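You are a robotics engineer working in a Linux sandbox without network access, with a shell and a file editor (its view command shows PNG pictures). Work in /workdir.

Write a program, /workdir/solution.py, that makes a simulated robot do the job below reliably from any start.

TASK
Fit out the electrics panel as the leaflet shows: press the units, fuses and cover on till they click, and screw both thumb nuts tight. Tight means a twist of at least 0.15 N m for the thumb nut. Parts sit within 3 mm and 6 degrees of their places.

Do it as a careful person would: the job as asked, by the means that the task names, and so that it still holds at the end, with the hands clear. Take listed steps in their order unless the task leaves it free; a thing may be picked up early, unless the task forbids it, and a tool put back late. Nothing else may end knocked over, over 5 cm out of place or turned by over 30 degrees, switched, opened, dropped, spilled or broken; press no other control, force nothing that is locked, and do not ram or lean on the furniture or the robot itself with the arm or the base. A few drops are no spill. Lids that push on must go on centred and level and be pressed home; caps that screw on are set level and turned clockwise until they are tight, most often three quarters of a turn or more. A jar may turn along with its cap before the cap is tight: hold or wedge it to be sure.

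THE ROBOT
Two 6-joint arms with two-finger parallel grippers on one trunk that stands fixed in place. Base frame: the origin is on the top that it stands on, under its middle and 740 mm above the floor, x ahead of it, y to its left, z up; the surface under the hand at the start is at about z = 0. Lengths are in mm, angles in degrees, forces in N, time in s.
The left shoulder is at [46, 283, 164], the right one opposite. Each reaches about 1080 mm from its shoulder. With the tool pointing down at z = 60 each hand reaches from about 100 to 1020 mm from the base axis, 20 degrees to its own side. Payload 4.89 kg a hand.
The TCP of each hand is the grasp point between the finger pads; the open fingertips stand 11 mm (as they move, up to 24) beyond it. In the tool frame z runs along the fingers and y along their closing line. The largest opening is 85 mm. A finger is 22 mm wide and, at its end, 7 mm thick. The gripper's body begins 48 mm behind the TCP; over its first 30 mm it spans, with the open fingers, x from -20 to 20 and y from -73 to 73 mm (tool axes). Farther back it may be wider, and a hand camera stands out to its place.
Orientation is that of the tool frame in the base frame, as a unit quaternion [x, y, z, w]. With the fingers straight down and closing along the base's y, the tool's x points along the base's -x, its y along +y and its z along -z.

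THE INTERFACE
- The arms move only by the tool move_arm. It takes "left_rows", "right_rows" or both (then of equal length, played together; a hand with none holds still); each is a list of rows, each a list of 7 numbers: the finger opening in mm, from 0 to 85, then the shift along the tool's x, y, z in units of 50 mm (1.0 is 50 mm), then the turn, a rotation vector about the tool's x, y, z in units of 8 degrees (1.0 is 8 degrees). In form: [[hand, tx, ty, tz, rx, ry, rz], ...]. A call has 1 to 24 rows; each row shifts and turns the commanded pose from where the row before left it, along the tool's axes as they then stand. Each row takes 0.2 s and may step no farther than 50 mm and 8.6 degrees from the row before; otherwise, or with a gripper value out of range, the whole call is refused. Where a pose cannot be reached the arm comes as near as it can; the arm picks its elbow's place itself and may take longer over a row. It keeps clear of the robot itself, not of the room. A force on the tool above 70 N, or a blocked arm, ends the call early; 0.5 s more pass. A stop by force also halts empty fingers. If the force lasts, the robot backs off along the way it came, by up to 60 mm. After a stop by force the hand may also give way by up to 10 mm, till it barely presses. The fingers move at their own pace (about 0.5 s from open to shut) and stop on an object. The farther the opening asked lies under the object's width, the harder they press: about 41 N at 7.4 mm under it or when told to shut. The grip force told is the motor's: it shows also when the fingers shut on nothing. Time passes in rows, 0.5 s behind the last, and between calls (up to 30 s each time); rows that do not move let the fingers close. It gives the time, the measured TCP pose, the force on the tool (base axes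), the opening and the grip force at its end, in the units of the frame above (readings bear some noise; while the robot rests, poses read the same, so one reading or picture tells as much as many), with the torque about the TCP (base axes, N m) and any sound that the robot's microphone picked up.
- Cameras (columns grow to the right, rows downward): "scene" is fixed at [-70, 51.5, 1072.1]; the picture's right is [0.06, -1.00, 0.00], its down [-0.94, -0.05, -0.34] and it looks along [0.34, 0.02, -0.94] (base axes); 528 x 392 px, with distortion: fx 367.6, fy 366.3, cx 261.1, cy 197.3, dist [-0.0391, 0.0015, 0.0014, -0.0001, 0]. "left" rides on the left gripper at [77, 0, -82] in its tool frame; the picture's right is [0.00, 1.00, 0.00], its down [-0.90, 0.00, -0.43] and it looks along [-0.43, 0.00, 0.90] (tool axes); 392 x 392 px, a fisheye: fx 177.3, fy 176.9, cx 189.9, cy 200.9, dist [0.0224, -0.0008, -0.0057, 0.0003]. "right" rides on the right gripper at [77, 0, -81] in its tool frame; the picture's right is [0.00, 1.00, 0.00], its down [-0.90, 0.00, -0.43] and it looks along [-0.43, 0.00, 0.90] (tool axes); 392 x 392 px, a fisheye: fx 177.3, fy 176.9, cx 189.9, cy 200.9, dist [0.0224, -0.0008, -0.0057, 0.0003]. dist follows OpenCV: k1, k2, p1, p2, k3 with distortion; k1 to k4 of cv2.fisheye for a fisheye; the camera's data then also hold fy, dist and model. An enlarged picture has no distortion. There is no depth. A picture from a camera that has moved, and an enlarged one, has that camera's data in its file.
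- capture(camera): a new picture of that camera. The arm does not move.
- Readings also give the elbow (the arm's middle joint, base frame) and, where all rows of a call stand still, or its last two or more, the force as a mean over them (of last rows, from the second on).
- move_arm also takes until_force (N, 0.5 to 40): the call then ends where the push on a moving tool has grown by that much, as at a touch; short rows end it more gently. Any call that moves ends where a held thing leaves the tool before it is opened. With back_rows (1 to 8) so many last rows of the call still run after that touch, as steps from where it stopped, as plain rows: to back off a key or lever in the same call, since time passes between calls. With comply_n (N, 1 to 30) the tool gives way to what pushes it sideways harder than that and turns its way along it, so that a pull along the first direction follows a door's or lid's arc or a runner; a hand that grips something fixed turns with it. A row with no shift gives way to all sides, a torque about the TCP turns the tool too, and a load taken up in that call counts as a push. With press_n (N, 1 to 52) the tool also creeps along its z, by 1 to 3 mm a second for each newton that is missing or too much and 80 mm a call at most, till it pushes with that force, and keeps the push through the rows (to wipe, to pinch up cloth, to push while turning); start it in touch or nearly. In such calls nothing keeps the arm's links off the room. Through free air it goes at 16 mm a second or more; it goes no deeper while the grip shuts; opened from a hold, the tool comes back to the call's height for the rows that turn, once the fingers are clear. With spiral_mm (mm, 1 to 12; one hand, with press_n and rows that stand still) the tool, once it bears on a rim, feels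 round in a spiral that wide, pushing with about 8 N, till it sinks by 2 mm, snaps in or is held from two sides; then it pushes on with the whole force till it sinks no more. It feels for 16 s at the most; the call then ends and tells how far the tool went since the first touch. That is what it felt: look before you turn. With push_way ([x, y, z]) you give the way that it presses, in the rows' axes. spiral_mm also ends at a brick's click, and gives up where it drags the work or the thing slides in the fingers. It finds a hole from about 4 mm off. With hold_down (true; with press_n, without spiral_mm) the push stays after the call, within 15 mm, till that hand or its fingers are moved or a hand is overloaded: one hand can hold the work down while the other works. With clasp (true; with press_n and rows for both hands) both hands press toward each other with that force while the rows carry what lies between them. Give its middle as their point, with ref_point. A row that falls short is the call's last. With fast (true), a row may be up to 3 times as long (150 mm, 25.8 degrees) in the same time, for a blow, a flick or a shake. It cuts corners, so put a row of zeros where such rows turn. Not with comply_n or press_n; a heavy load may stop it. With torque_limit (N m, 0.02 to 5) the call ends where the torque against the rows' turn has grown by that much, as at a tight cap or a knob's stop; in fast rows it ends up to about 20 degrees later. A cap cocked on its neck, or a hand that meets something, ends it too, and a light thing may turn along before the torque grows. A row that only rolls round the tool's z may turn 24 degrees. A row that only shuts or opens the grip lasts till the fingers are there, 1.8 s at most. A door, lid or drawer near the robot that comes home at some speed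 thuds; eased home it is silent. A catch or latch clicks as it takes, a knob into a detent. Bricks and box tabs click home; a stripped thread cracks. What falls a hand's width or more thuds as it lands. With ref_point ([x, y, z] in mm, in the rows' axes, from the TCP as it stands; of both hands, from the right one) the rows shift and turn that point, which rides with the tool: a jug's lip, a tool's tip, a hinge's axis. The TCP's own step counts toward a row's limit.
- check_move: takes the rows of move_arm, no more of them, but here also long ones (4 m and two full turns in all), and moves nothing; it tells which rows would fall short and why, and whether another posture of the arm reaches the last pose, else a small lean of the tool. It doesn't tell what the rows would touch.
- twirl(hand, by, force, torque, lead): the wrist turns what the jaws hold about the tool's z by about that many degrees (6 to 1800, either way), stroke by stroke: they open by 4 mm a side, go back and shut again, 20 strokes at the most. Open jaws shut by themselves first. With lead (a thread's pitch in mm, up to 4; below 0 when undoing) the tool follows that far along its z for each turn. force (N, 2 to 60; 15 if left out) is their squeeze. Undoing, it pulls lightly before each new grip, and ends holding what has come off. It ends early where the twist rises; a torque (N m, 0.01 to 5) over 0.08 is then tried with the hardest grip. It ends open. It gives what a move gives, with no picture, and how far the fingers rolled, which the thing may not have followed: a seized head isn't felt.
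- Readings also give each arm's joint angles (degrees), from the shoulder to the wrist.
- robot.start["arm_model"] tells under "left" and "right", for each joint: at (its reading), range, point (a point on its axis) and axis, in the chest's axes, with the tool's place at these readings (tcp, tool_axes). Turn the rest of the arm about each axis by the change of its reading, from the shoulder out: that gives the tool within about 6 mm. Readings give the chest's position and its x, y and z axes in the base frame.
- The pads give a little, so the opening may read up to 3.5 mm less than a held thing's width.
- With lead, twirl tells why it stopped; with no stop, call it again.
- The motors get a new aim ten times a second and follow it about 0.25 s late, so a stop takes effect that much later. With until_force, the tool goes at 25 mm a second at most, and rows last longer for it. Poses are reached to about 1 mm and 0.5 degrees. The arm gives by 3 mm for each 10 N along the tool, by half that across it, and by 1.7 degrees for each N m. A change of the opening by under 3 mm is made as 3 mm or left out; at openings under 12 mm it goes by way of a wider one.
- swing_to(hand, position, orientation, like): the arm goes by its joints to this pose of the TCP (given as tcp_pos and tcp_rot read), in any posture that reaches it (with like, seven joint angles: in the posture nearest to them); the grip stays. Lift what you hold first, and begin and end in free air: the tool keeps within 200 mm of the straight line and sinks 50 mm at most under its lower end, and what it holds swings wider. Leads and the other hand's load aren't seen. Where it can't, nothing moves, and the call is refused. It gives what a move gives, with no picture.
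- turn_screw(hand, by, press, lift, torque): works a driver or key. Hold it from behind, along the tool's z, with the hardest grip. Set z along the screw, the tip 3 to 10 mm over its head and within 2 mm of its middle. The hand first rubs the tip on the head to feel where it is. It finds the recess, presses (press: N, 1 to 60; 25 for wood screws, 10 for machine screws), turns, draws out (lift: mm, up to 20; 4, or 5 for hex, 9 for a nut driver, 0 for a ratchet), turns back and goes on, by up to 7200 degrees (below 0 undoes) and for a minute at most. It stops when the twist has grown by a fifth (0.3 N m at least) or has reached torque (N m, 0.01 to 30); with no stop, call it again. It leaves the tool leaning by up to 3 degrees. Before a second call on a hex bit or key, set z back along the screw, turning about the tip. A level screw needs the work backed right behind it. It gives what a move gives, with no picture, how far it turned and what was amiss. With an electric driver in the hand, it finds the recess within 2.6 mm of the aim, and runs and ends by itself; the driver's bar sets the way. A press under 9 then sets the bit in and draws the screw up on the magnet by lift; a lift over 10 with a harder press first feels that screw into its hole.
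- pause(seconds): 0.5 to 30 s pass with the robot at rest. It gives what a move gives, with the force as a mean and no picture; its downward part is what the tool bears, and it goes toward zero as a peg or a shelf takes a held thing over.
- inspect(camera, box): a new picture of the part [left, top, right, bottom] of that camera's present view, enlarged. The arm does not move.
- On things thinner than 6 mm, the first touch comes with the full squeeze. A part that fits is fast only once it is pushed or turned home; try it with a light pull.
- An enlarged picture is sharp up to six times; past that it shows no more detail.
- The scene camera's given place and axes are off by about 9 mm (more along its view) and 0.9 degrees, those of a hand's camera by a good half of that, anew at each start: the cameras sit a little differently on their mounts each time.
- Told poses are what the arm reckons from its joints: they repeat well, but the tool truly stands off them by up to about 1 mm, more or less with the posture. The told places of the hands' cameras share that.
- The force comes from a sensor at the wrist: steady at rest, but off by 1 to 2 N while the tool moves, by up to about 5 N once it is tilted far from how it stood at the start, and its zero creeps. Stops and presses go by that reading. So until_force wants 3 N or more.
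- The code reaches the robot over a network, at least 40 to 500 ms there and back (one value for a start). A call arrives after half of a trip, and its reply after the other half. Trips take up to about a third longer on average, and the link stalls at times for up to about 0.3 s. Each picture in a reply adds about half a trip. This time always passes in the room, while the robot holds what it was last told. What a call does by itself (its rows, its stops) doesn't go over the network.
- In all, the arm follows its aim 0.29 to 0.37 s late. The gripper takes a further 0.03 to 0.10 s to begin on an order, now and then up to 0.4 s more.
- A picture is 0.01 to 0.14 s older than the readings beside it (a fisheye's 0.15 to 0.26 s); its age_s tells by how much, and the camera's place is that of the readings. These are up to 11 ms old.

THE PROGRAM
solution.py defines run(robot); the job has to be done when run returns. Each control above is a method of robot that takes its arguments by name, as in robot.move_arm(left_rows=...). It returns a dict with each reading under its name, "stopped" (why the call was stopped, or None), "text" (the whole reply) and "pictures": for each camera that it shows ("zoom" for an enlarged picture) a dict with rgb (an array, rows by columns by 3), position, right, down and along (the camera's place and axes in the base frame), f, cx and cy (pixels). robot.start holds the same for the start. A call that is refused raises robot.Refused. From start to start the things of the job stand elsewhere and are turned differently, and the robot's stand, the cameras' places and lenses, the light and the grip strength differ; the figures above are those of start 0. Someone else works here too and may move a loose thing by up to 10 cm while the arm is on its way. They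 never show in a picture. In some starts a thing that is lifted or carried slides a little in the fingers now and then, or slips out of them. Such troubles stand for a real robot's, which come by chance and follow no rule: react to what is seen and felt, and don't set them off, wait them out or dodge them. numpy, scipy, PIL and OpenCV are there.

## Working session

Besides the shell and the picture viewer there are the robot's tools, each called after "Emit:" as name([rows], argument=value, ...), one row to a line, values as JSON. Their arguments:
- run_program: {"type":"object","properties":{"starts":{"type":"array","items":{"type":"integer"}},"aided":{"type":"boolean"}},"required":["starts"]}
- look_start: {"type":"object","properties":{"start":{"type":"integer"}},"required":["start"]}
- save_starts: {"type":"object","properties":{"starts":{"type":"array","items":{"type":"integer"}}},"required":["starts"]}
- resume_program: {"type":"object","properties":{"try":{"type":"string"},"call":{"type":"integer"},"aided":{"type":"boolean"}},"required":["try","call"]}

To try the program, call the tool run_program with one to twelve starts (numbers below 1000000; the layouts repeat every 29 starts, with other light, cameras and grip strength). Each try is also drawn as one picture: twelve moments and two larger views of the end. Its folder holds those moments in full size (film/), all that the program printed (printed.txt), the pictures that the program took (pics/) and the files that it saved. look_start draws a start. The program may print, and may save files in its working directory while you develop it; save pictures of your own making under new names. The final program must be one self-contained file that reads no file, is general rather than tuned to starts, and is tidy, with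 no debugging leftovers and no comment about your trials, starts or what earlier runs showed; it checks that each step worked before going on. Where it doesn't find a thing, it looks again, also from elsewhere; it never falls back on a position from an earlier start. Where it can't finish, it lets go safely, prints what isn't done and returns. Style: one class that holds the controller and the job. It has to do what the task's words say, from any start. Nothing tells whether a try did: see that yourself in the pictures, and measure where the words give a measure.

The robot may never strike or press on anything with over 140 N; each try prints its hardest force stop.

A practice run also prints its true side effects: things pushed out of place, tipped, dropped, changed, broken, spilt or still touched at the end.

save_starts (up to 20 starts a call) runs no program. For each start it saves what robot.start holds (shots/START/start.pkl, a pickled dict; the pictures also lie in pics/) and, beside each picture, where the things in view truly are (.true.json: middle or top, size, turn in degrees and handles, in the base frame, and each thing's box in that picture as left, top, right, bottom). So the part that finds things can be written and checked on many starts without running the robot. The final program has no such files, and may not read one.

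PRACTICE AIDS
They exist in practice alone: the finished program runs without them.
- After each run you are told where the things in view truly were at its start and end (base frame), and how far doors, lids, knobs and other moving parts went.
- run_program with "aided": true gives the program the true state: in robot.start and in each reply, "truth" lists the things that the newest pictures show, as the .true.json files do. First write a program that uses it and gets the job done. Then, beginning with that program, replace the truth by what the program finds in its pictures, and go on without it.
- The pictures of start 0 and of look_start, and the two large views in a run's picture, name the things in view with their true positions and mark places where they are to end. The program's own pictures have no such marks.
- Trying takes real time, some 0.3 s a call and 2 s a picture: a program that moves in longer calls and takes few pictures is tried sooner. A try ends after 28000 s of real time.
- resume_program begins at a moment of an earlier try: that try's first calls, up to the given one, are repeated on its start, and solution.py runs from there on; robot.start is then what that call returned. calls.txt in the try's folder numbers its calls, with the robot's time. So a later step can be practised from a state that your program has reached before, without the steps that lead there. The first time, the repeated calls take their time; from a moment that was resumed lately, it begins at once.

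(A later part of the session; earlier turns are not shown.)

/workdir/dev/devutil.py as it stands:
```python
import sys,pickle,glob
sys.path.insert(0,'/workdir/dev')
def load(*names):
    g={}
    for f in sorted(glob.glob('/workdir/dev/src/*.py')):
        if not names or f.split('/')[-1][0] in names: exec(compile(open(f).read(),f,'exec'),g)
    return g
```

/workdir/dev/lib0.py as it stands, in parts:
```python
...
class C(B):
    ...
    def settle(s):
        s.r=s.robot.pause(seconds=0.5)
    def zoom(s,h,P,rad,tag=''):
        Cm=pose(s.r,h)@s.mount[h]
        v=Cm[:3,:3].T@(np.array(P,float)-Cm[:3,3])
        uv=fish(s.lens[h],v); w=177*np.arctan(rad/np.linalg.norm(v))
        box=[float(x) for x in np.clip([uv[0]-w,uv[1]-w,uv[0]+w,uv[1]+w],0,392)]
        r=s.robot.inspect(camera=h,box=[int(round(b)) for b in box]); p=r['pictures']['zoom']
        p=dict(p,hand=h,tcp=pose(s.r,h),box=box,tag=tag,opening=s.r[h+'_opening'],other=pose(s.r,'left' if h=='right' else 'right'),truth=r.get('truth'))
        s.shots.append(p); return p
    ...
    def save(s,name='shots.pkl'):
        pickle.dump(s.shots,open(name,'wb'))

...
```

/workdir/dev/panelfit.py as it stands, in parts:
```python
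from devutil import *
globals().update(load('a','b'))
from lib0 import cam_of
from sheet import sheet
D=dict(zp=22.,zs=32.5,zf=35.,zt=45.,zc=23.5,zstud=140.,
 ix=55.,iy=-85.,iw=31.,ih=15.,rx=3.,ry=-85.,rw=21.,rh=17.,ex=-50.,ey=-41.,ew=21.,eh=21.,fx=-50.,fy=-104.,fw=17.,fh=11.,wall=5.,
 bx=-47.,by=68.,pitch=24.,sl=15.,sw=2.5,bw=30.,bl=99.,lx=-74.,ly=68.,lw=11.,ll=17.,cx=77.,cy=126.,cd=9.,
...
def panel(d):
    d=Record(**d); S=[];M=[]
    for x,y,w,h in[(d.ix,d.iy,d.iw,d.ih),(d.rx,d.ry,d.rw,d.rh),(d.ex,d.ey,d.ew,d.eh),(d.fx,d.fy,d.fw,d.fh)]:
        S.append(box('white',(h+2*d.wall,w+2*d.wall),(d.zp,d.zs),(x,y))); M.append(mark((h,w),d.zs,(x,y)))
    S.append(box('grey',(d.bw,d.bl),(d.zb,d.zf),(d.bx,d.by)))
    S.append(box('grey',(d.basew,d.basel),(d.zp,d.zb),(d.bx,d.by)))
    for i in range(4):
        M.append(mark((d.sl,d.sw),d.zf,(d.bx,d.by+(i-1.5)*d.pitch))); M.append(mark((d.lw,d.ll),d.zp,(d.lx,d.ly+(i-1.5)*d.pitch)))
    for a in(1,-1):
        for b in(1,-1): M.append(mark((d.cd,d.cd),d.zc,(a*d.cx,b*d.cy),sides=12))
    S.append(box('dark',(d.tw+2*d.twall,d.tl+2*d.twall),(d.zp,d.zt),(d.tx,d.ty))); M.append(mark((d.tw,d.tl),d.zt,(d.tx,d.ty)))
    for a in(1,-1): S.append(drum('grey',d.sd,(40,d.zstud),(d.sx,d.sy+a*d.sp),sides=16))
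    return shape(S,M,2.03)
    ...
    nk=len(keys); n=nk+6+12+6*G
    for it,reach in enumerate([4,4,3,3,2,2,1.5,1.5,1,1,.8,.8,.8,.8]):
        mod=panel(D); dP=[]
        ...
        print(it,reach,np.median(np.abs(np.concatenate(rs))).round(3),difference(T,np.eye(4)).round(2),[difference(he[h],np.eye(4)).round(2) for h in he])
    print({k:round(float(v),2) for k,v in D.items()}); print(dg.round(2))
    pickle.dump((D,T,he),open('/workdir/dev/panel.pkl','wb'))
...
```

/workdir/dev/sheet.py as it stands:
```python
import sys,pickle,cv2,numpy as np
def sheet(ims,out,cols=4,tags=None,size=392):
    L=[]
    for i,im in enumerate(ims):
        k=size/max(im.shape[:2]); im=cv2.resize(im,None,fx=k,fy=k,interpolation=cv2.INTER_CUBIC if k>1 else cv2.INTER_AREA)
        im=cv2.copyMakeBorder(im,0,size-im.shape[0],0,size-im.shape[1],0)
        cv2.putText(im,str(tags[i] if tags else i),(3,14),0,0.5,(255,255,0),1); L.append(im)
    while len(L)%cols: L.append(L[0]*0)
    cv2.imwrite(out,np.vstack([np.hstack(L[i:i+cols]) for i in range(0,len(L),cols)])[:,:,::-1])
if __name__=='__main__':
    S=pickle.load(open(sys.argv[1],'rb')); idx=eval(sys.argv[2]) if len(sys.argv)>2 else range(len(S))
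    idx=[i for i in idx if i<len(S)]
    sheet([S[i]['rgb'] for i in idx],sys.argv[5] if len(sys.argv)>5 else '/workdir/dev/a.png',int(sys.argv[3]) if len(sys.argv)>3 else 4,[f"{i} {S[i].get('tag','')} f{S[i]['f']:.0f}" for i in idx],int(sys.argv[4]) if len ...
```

View /workdir/dev/a.png

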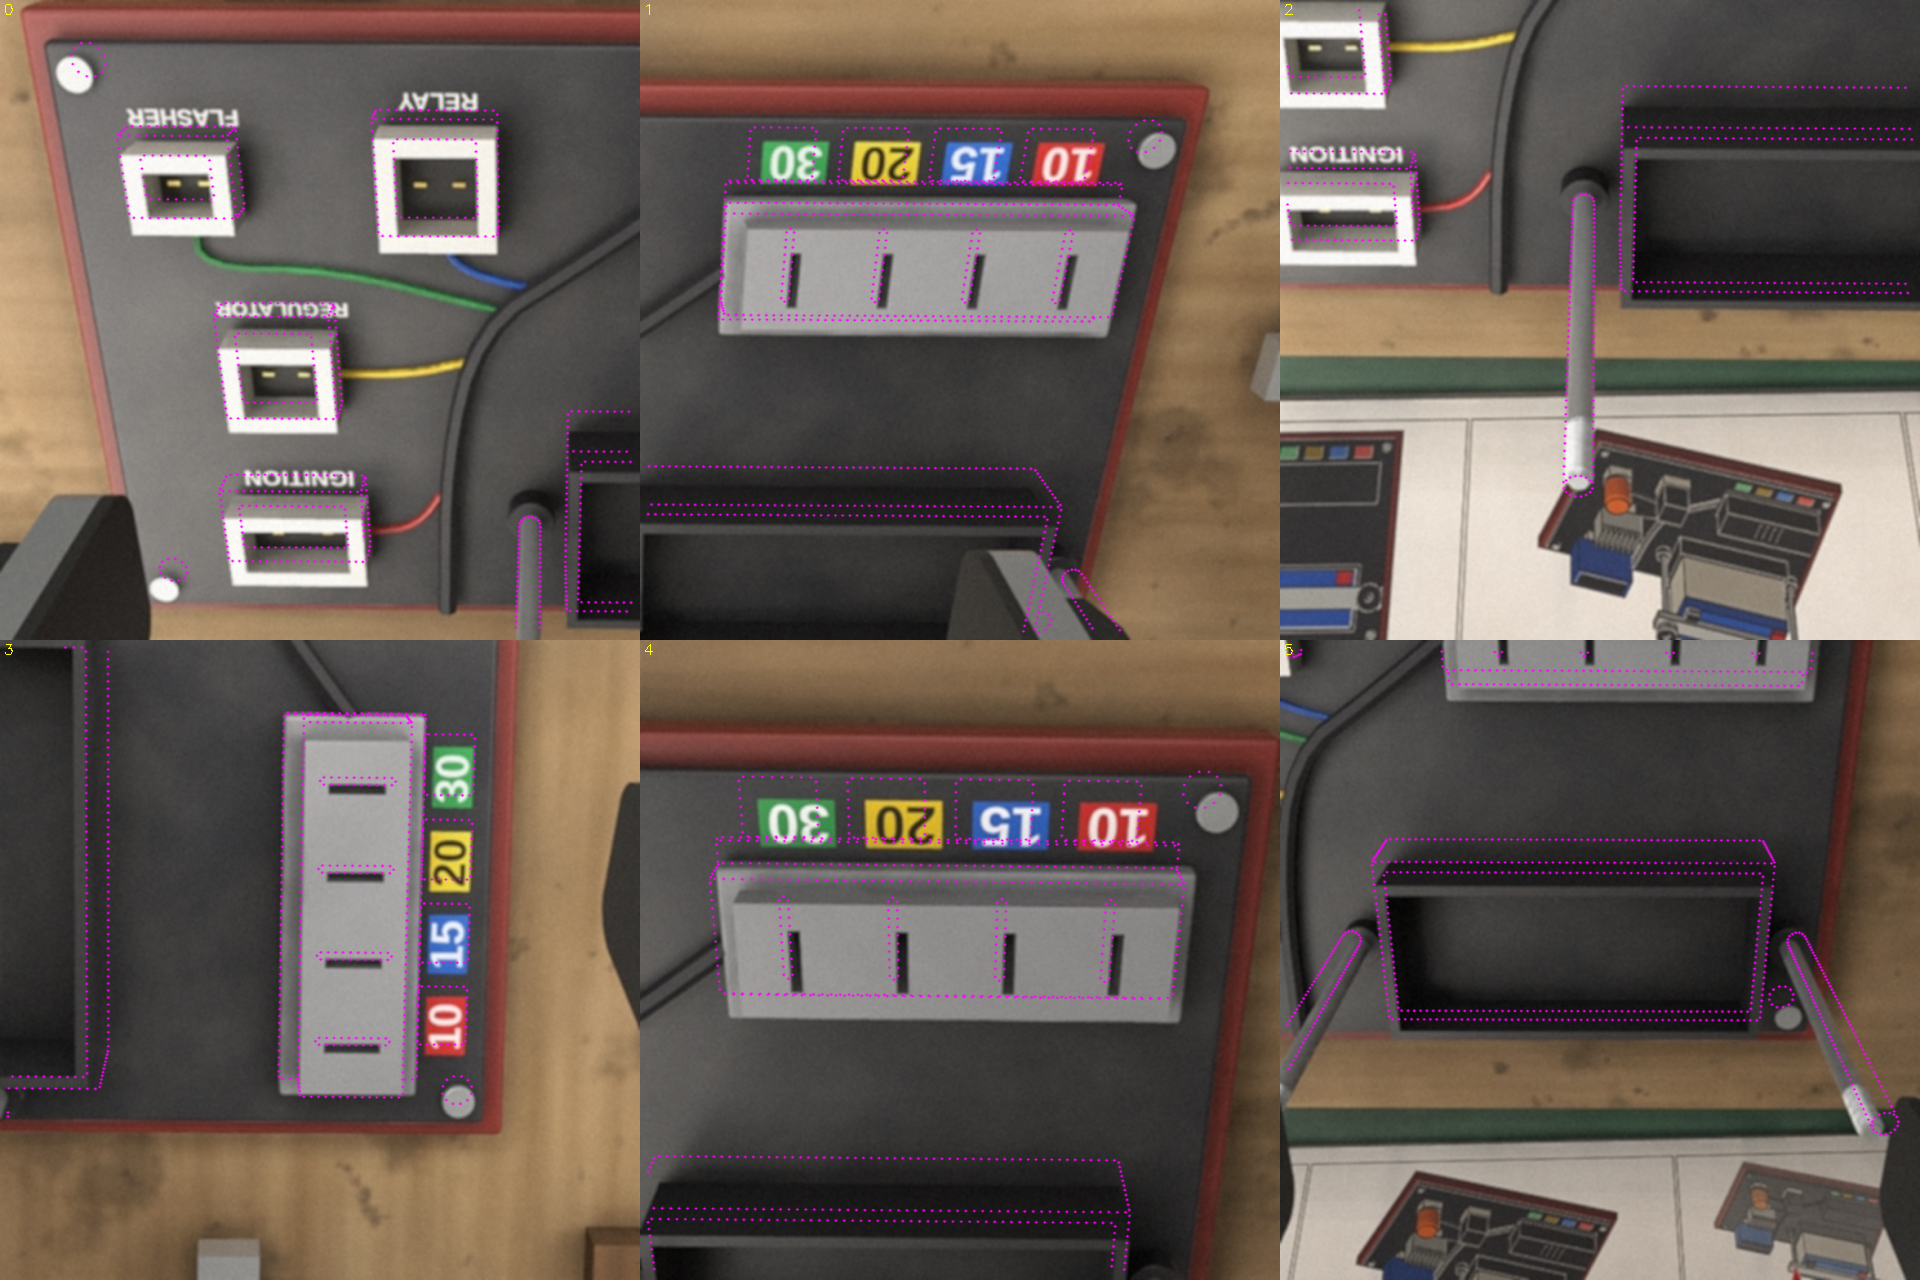

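```bash
cd /workdir/dev; export OMP_NUM_THREADS=1 OPENBLAS_NUM_THREADS=1; python3 - <<'E'
import re
s=open('panelfit.py').read()
s=s.replace("zp=22.,zs=32.5,zf=35.,zt=45.,zc=23.5,zstud=140.","zp=32.,zs=42.,zf=44.,zt=58.,zc=33.5,zstud=140.").replace("zb=26.","zb=36.").replace("by=68.","by=70.").replace("ly=68.","ly=70.").replace("cy=126.","cy=127.").replace("bx=-47.","bx=-46.").replace("ey=-41.","ey=-40.").replace("fy=-104.","fy=-105.").replace("ty=54.","ty=55.").replace("sy=54.","sy=55.").replace("tx=48.","tx=50.").replace("sx=48.","sx=50.").replace("rx=3.","rx=4.").replace("lx=-74.","lx=-73.").replace("sl=15.","sl=15.5")
s=s.replace("[4,4,3,3,2,2,1.5,1.5,1,1,.8,.8,.8,.8]","[4,3,3,2,2,1.5,1,1,.8,.8]").replace("(40,d.zstud)","(42,d.zstud)")
s=s.replace("from devutil import *","from devutil import *\nimport numpy; numpy.set_printoptions(suppress=True,linewidth=200)").replace("print(dg.round(2))","print(np.abs(dg).mean(0).round(2),np.abs(dg).max(0).round(2))")
open('panelfit.py','w').write(s)
E
time python3 panelfit.py
```

```text
0 4 0.928 [363.57  54.23  -0.     0.03   0.22  -0.08] [array([ 1.23,  3.09, -3.68, -0.51,  0.08, -0.47]), array([-4.34,  1.71, -2.39,  0.36, -0.2 , -0.01])]
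1 3 0.586 [363.79  53.85  -0.     0.     0.28  -0.09] [array([ 1.12,  2.98, -6.48, -0.59,  0.11, -0.44]), array([-4.72,  1.26, -5.21,  0.22, -0.14, -0.02])]
2 3 0.375 [363.92  53.73  -0.    -0.04   0.21  -0.1 ] [array([ 1.13,  3.25, -8.25, -0.59,  0.11, -0.4 ]), array([-4.84,  1.02, -6.75,  0.13, -0.12, -0.  ])]
3 2 0.257 [363.95  53.68  -0.    -0.05   0.1   -0.09] [array([ 1.21,  3.64, -9.34, -0.55,  0.1 , -0.39]), array([-4.98,  1.08, -7.47,  0.1 , -0.1 ,  0.  ])]
4 2 0.193 [363.95  53.66  -0.    -0.04   0.03  -0.06] [array([ 1.2 ,  3.72, -9.86, -0.55,  0.11, -0.39]), array([-5.06,  1.04, -7.7 ,  0.08, -0.09, -0.02])]
5 1.5 0.16 [363.93  53.68  -0.    -0.04   0.    -0.03] [array([  1.16,   3.75, -10.15,  -0.55,   0.12,  -0.41]), array([-5.15,  1.06, -7.88,  0.08, -0.07, -0.04])]
6 1 0.147 [363.92  53.7   -0.    -0.03  -0.01  -0.01] [array([  1.12,   3.79, -10.31,  -0.55,   0.13,  -0.42]), array([-5.2 ,  1.08, -7.98,  0.08, -0.06, -0.05])]
7 1 0.138 [363.91  53.71  -0.    -0.03  -0.02   0.01] [array([  1.08,   3.75, -10.34,  -0.56,   0.14,  -0.43]), array([-5.25,  1.09, -7.98,  0.08, -0.05, -0.05])]
8 0.8 0.133 [363.9   53.71  -0.    -0.02  -0.04   0.01] [array([  1.07,   3.73, -10.34,  -0.57,   0.14,  -0.43]), array([-5.27,  1.1 , -7.96,  0.08, -0.05, -0.05])]
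9 0.8 0.13 [363.88  53.71  -0.    -0.02  -0.05   0.01] [array([  1.09,   3.74, -10.33,  -0.57,   0.13,  -0.43]), array([-5.28,  1.12, -7.9 ,  0.08, -0.05, -0.05])]
{'zp': 33.89, 'zs': 45.73, 'zf': 47.62, 'zt': 56.31, 'zc': 35.41, 'zstud': 144.8, 'ix': 55.94, 'iy': -84.46, 'iw': 30.04, 'ih': 17.5, 'rx': 3.92, 'ry': -84.44, 'rw': 20.08, 'rh': 16.11, 'ex': -51.8, 'ey': -39.68, 'ew': 20.11, 'eh': 20.1, 'fx': -51.82, 'fy': -104.29, 'fw': 16.11, 'fh': 11.1, 'wall': 5.06, 'bx': -47.79, 'by': 71.69, 'pitch': 23.88, 'sl': 14.76, 'sw': 2.17, 'bw': 27.95, 'bl': 97.66, 'lx': -75.64, 'ly': 71.69, 'lw': 11.4, 'll': 17.39, 'cx': 79.63, 'cy': 129.3, 'cd': 9.53, 'tx': 50.6, 'ty': 57.54, 'tw': 49.68, 'tl': 119.47, 'twall': 2.97, 'sx': 49.6, 'sy': 58.0, 'sp': 73.99, 'sd': 6.22, 'pw': 166.0, 'pl': 266.0, 'basew': 37.89, 'basel': 107.31, 'zb': 39.22}
[0.4  0.43 0.21 0.06 0.04 0.02] [1.87 0.87 0.82 0.2  0.14 0.1 ]
real	0m31.581s
user	0m31.121s
sys	0m0.448s
```

View /workdir/dev/a.png

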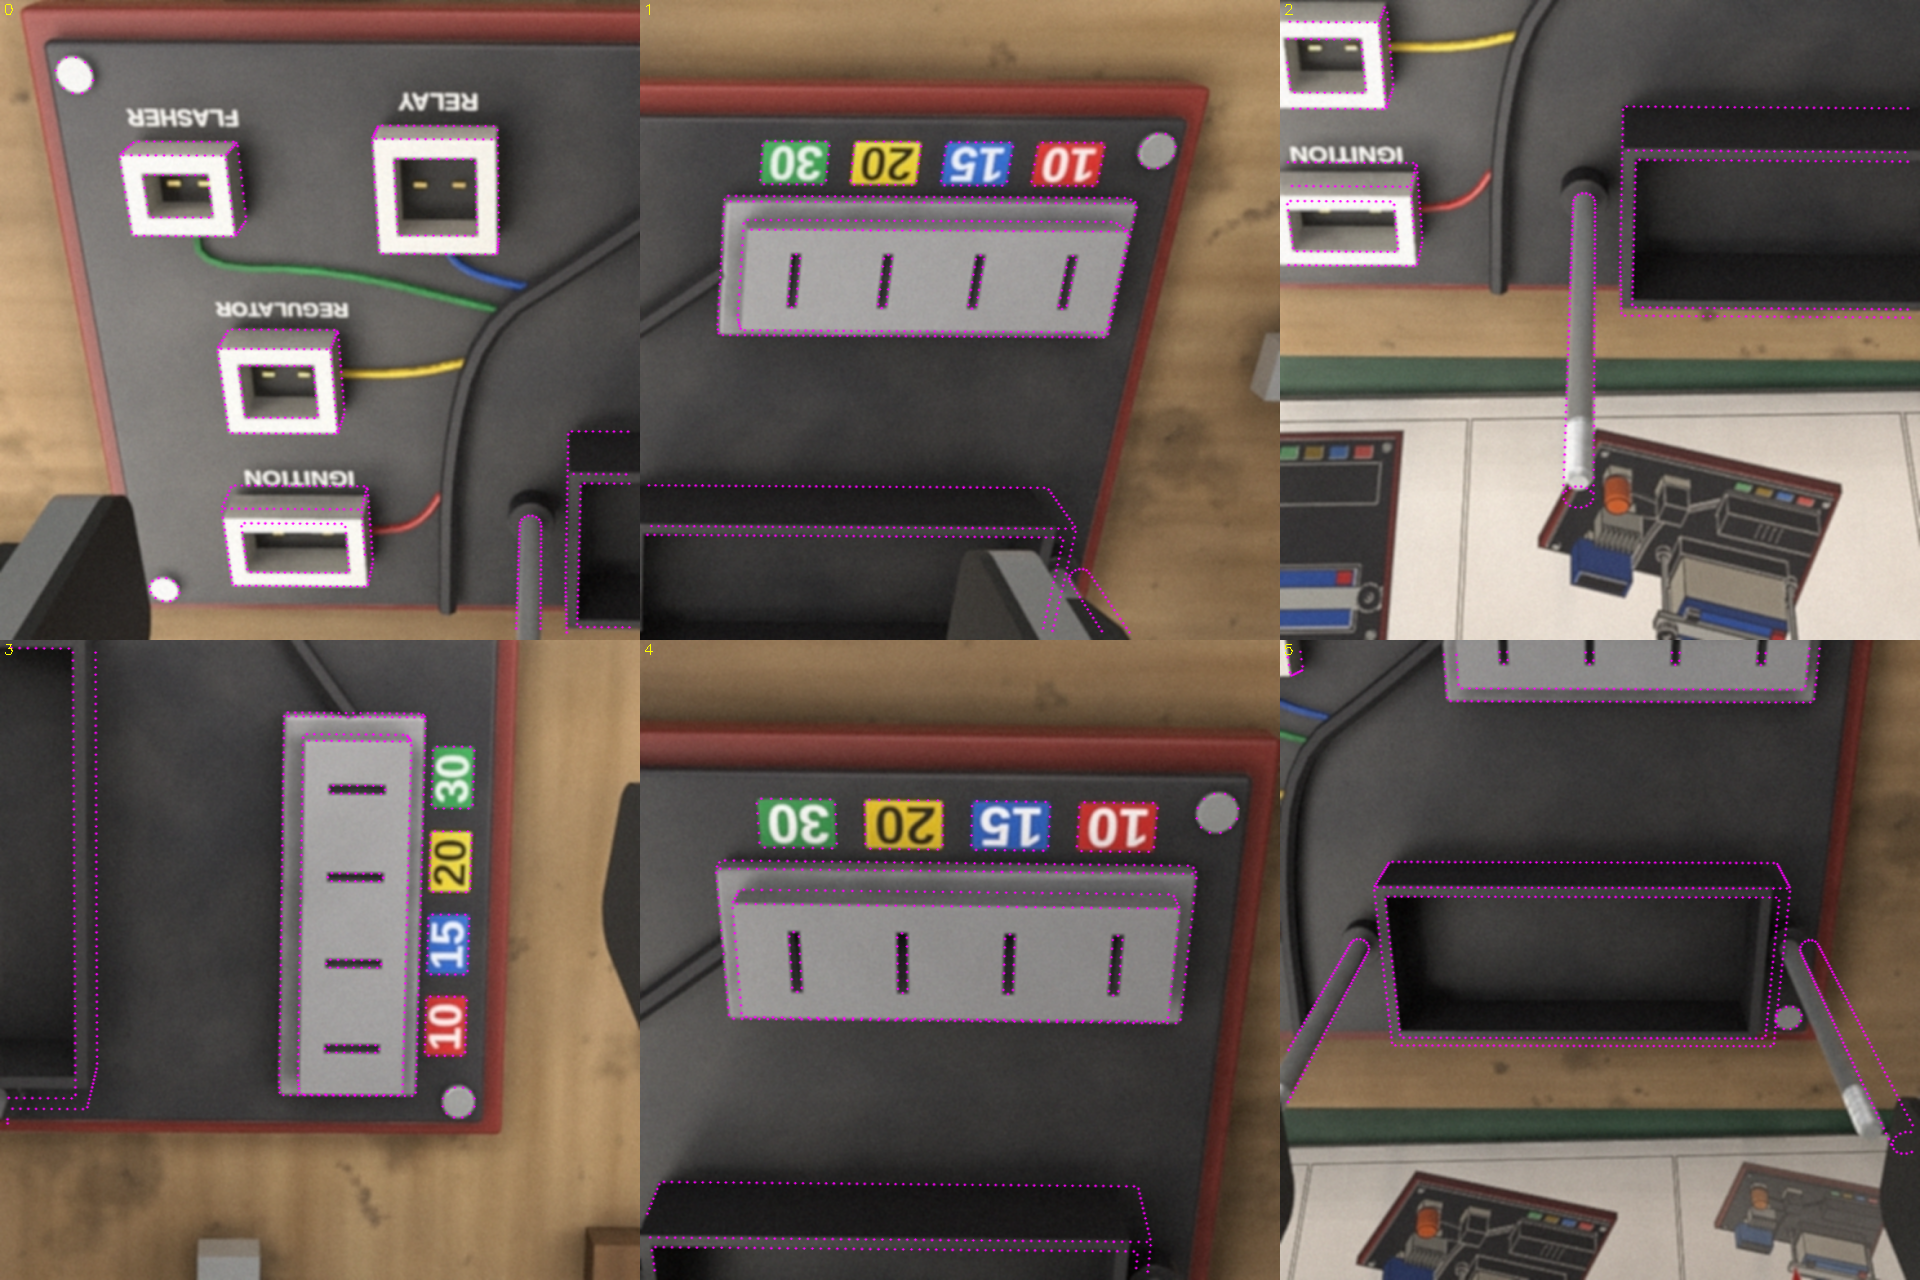

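```bash
cd /workdir; cat > solution.py <<'E'
import numpy as np, pickle, sys, os, time
def run(robot):
    sys.path.insert(0,'/workdir/dev')
    from lib0 import C,mk,axes,shift,pose
    b=C(robot); t0=time.time()
    for h,s in(('right',1),('left',-1)):
        b.goj(h,mk([400,-450*s,300],0),0)
    for h,s in(('right',1),('left',-1)):
        b.goj(h,mk([300,0,220],0),0)
        for name,P in [('table',[160,0,0]),('board',[230,0,12]),('panel',[358,130,30]),('sock',[311,15+12.5,42]),('block',[315,127,44]),('tray',[413-26,112,55]),('floor',[413,112,30]),('stud',[413,39,140])]:
            P=np.array(P,float)
            T=mk(P+[0,0,36],90*s if name in('tray','floor') else 0); U=T.copy(); U[2,3]=190
            b.goj(h,U); b.go(h,T)
            b.r=robot.move_arm(**{h+'_rows':[[0,0,0,0.04,0,0,0]]*12},until_force=4); b.settle()
            print('TOUCH',h,name,b.r[h+'_tcp_pos'],b.r[h+'_contact_force'])
            b.go(h,U)
        b.goj(h,mk([400,-450*s,300],0),85)
    h='right'
    for T in (mk([260,-60,200],0,20),mk([200,-170,200],60,20)):
        b.goj(h,T); b.settle(); b.cap(h,'stand'); b.zoom(h,[20,0,70],130,'stand')
    b.save()
E
```

```text
(no output)
```

Emit:
run_program(starts=[0])

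```text
start 0: the program ran to its end; ended at 152 s after 94 calls; force stops 0; side effects: none; picture: runs/009_start0/film.png
truly, at the start (base frame, mm): bike battery middle [459.0, 393.0, 58.0], turned -16.0 degrees; battery clamp bar middle [348.0, 317.0, 26.0], turned -90.0 degrees; thumb nut middle [171.0, 259.0, 7.0], turned 170.0 degrees; thumb nut middle [139.0, 91.0, 7.0], turned 59.0 degrees; red blade fuse middle [145.0, 300.0, 3.0], turned 61.0 degrees; blue blade fuse middle [194.0, 308.0, 15.0], turned 20.0 degrees; yellow blade fuse middle [110.0, 14.0, 3.0], turned 157.0 degrees; green blade fuse middle [241.0, 440.0, 3.0], turned -130.0 degrees; fuse cover middle [233.0, -210.0, 25.0], turned -90.0 degrees; ignition unit middle [448.0, -215.0, 38.0], turned 41.0 degrees; finned regulator middle [399.0, -291.0, 25.0], turned 117.0 degrees; starter relay middle [463.0, -129.0, 26.0], turned -142.0 degrees; flasher can middle [463.0, -339.0, 22.0], turned -75.0 degrees; electrics leaflet middle [617.0, 52.0, 133.0], turned -88.0 degrees; electrics panel middle [363.0, 55.0, 76.0], turned -90.0 degrees; electrics board middle [343.0, 55.0, 11.0], turned -90.0 degrees
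truly, at the end (base frame, mm): bike battery middle [459.0, 393.0, 58.0], turned -16.0 degrees; battery clamp bar middle [348.0, 317.0, 26.0], turned -90.0 degrees; thumb nut middle [171.0, 259.0, 7.0], turned 170.0 degrees; thumb nut middle [139.0, 91.0, 7.0], turned 59.0 degrees; red blade fuse middle [145.0, 300.0, 3.0], turned 61.0 degrees; blue blade fuse middle [194.0, 308.0, 15.0], turned 20.0 degrees; yellow blade fuse middle [110.0, 14.0, 3.0], turned 157.0 degrees; green blade fuse middle [241.0, 440.0, 3.0], turned -130.0 degrees; fuse cover middle [233.0, -210.0, 25.0], turned -90.0 degrees; ignition unit middle [448.0, -215.0, 38.0], turned 41.0 degrees; finned regulator middle [399.0, -291.0, 25.0], turned 117.0 degrees; starter relay middle [463.0, -129.0, 26.0], turned -142.0 degrees; flasher can middle [463.0, -339.0, 22.0], turned -75.0 degrees; blue work shirt middle [430.0, 587.0, 48.0], its own corners (two of the hem, then the upper outer ends) [[428.0, 682.0, 8.0], [449.0, 575.0, 6.0], [305.0, 675.0, 16.0], [495.0, 653.0, 5.0]], the middle of its top edge [390.0, 478.0, 8.0], 12% lying open; orange washing basket middle [407.0, 581.0, 43.0], turned -94.0 degrees; electrics board middle [343.0, 55.0, 11.0], turned -90.0 degrees
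[ 0.   -0.34  0.  ] [50.7, -3.4, 0.0, 116.9, 113.3, 89.8, 50.7]
left err [ 0.6 -0.   0.8] [0.23 0.46 0.  ] [50.9, 9.8, 0.0, 128.5, 138.3, 90.4, 50.9]
TOUCH left board [230.4, 0.5, 35.7] [0.2, 0.2, 0.2]
left err [ 0.1 -0.2  0. ] [0.11 0.23 0.  ] [50.9, -3.5, 0.0, 117.0, 113.5, 90.2, 50.9]
left J err [ 0.4 -0.7 -0.5] [-0.23 -0.23 -0.11] [25.3, -9.1, 0.0, 121.9, 112.7, 89.7, 25.2]
left err [-0.6  0.8  0.3] [ 0.34  0.   -0.11] [25.5, 2.6, 0.0, 133.0, 135.4, 90.3, 25.4]
TOUCH left panel [358.6, 130.7, 55.8] [0.3, 0.2, 0.1]
left err [-0.5  0.3 -0.1] [-0.11  0.11 -0.11] [25.4, -9.3, 0.0, 122.2, 112.9, 90.0, 25.3]
left J err [ 0.6 -1.  -0.7] [ 0.34  0.11 -0.11] [40.9, -1.5, 0.0, 115.1, 113.5, 90.2, 40.8]
left err [-0.5 -0.1 -0.1] [-0.23 -0.23  0.34] [40.6, 7.7, 0.0, 124.8, 132.5, 89.7, 41.0]
TOUCH left sock [310.2, 27.6, 67.8] [-0.3, 0.1, 0.0]
left err [ 0.2 -0.1 -0.3] [0. 0. 0.] [40.7, -1.7, 0.0, 115.3, 113.6, 90.0, 40.6]
left J err [ 0.  -0.3 -0.1] [-0.11 -0.11 -0.11] [28.7, -13.5, 0.0, 125.3, 111.8, 89.8, 28.6]
left err [-0.1  0.2  0.8] [ 0.23 -0.11 -0.11] [28.8, -3.2, 0.0, 135.7, 132.4, 90.1, 28.8]
TOUCH left block [315.4, 127.2, 69.9] [0.0, 0.4, 0.0]
left err [-1.1  0.5 -0.5] [0.34 0.34 0.46] [29.1, -13.7, 0.0, 125.5, 112.1, 90.4, 29.5]
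left J err [ 0.  -0.5 -0.1] [-0.24  0.41 -0.16] [25.7, -4.2, 0.0, 117.7, 113.5, 89.5, -64.4]
left err [ 0.6 -0.2 -0.4] [ 0.   -0.16 -0.16] [26.0, 4.3, 0.0, 126.2, 130.5, 90.2, -64.1]
TOUCH left tray [387.2, 112.1, 77.6] [-0.4, -0.1, 0.7]
left err [0.2 0.  0.3] [ 0.24 -0.08 -0.16] [26.0, -4.2, 0.0, 117.6, 113.6, 90.2, -64.1]
left J err [ 0.2  0.3 -0.3] [-0.57 -0.08  0.32] [24.4, -1.2, 0.0, 114.7, 113.0, 89.9, -65.3]
left err [ 0.3 -0.5  0.3] [ 0.16  0.16 -0.16] [24.5, 9.4, 0.0, 125.2, 134.9, 90.0, -65.6]
TOUCH left floor [413.5, 111.2, 55.7] [-0.3, 0.0, 0.6]
left err [-0.4  0.3 -0.2] [ 0.49  0.16 -0.16] [24.5, -1.7, 0.0, 115.5, 114.3, 90.0, -65.7]
left J err [0.8 0.4 0.1] [ 0.11 -0.34  0.11] [32.1, 5.8, 0.0, 107.3, 112.7, 89.8, 32.2]
left err [-0.3 -0.5 -0.5] [0.23 0.11 0.23] [32.4, 6.5, 0.0, 108.9, 115.4, 90.2, 32.6]
TOUCH left stud [412.7, 38.5, 163.5] [-0.3, 0.0, 0.2]
left err [0.1 0.9 0.3] [-0.23 -0.11  0.  ] [32.0, 5.5, 0.0, 107.7, 113.3, 89.7, 32.0]
left J err [ 1.2 -0.7  0. ] [ 0.    0.11 -0.11] [-28.0, -24.6, 0.0, 115.9, 91.3, 89.9, -28.0]
right J err [-0.1 -0.1 -0.1] [-0.34  0.19 -0.06] [35.1, -3.6, 0.0, 113.2, 93.0, 79.1, 33.5]
right J err [-0.2  0.7  0. ] [0.09 0.25 0.07] [39.3, -17.5, 0.0, 123.7, 87.7, 96.7, -19.6]
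```

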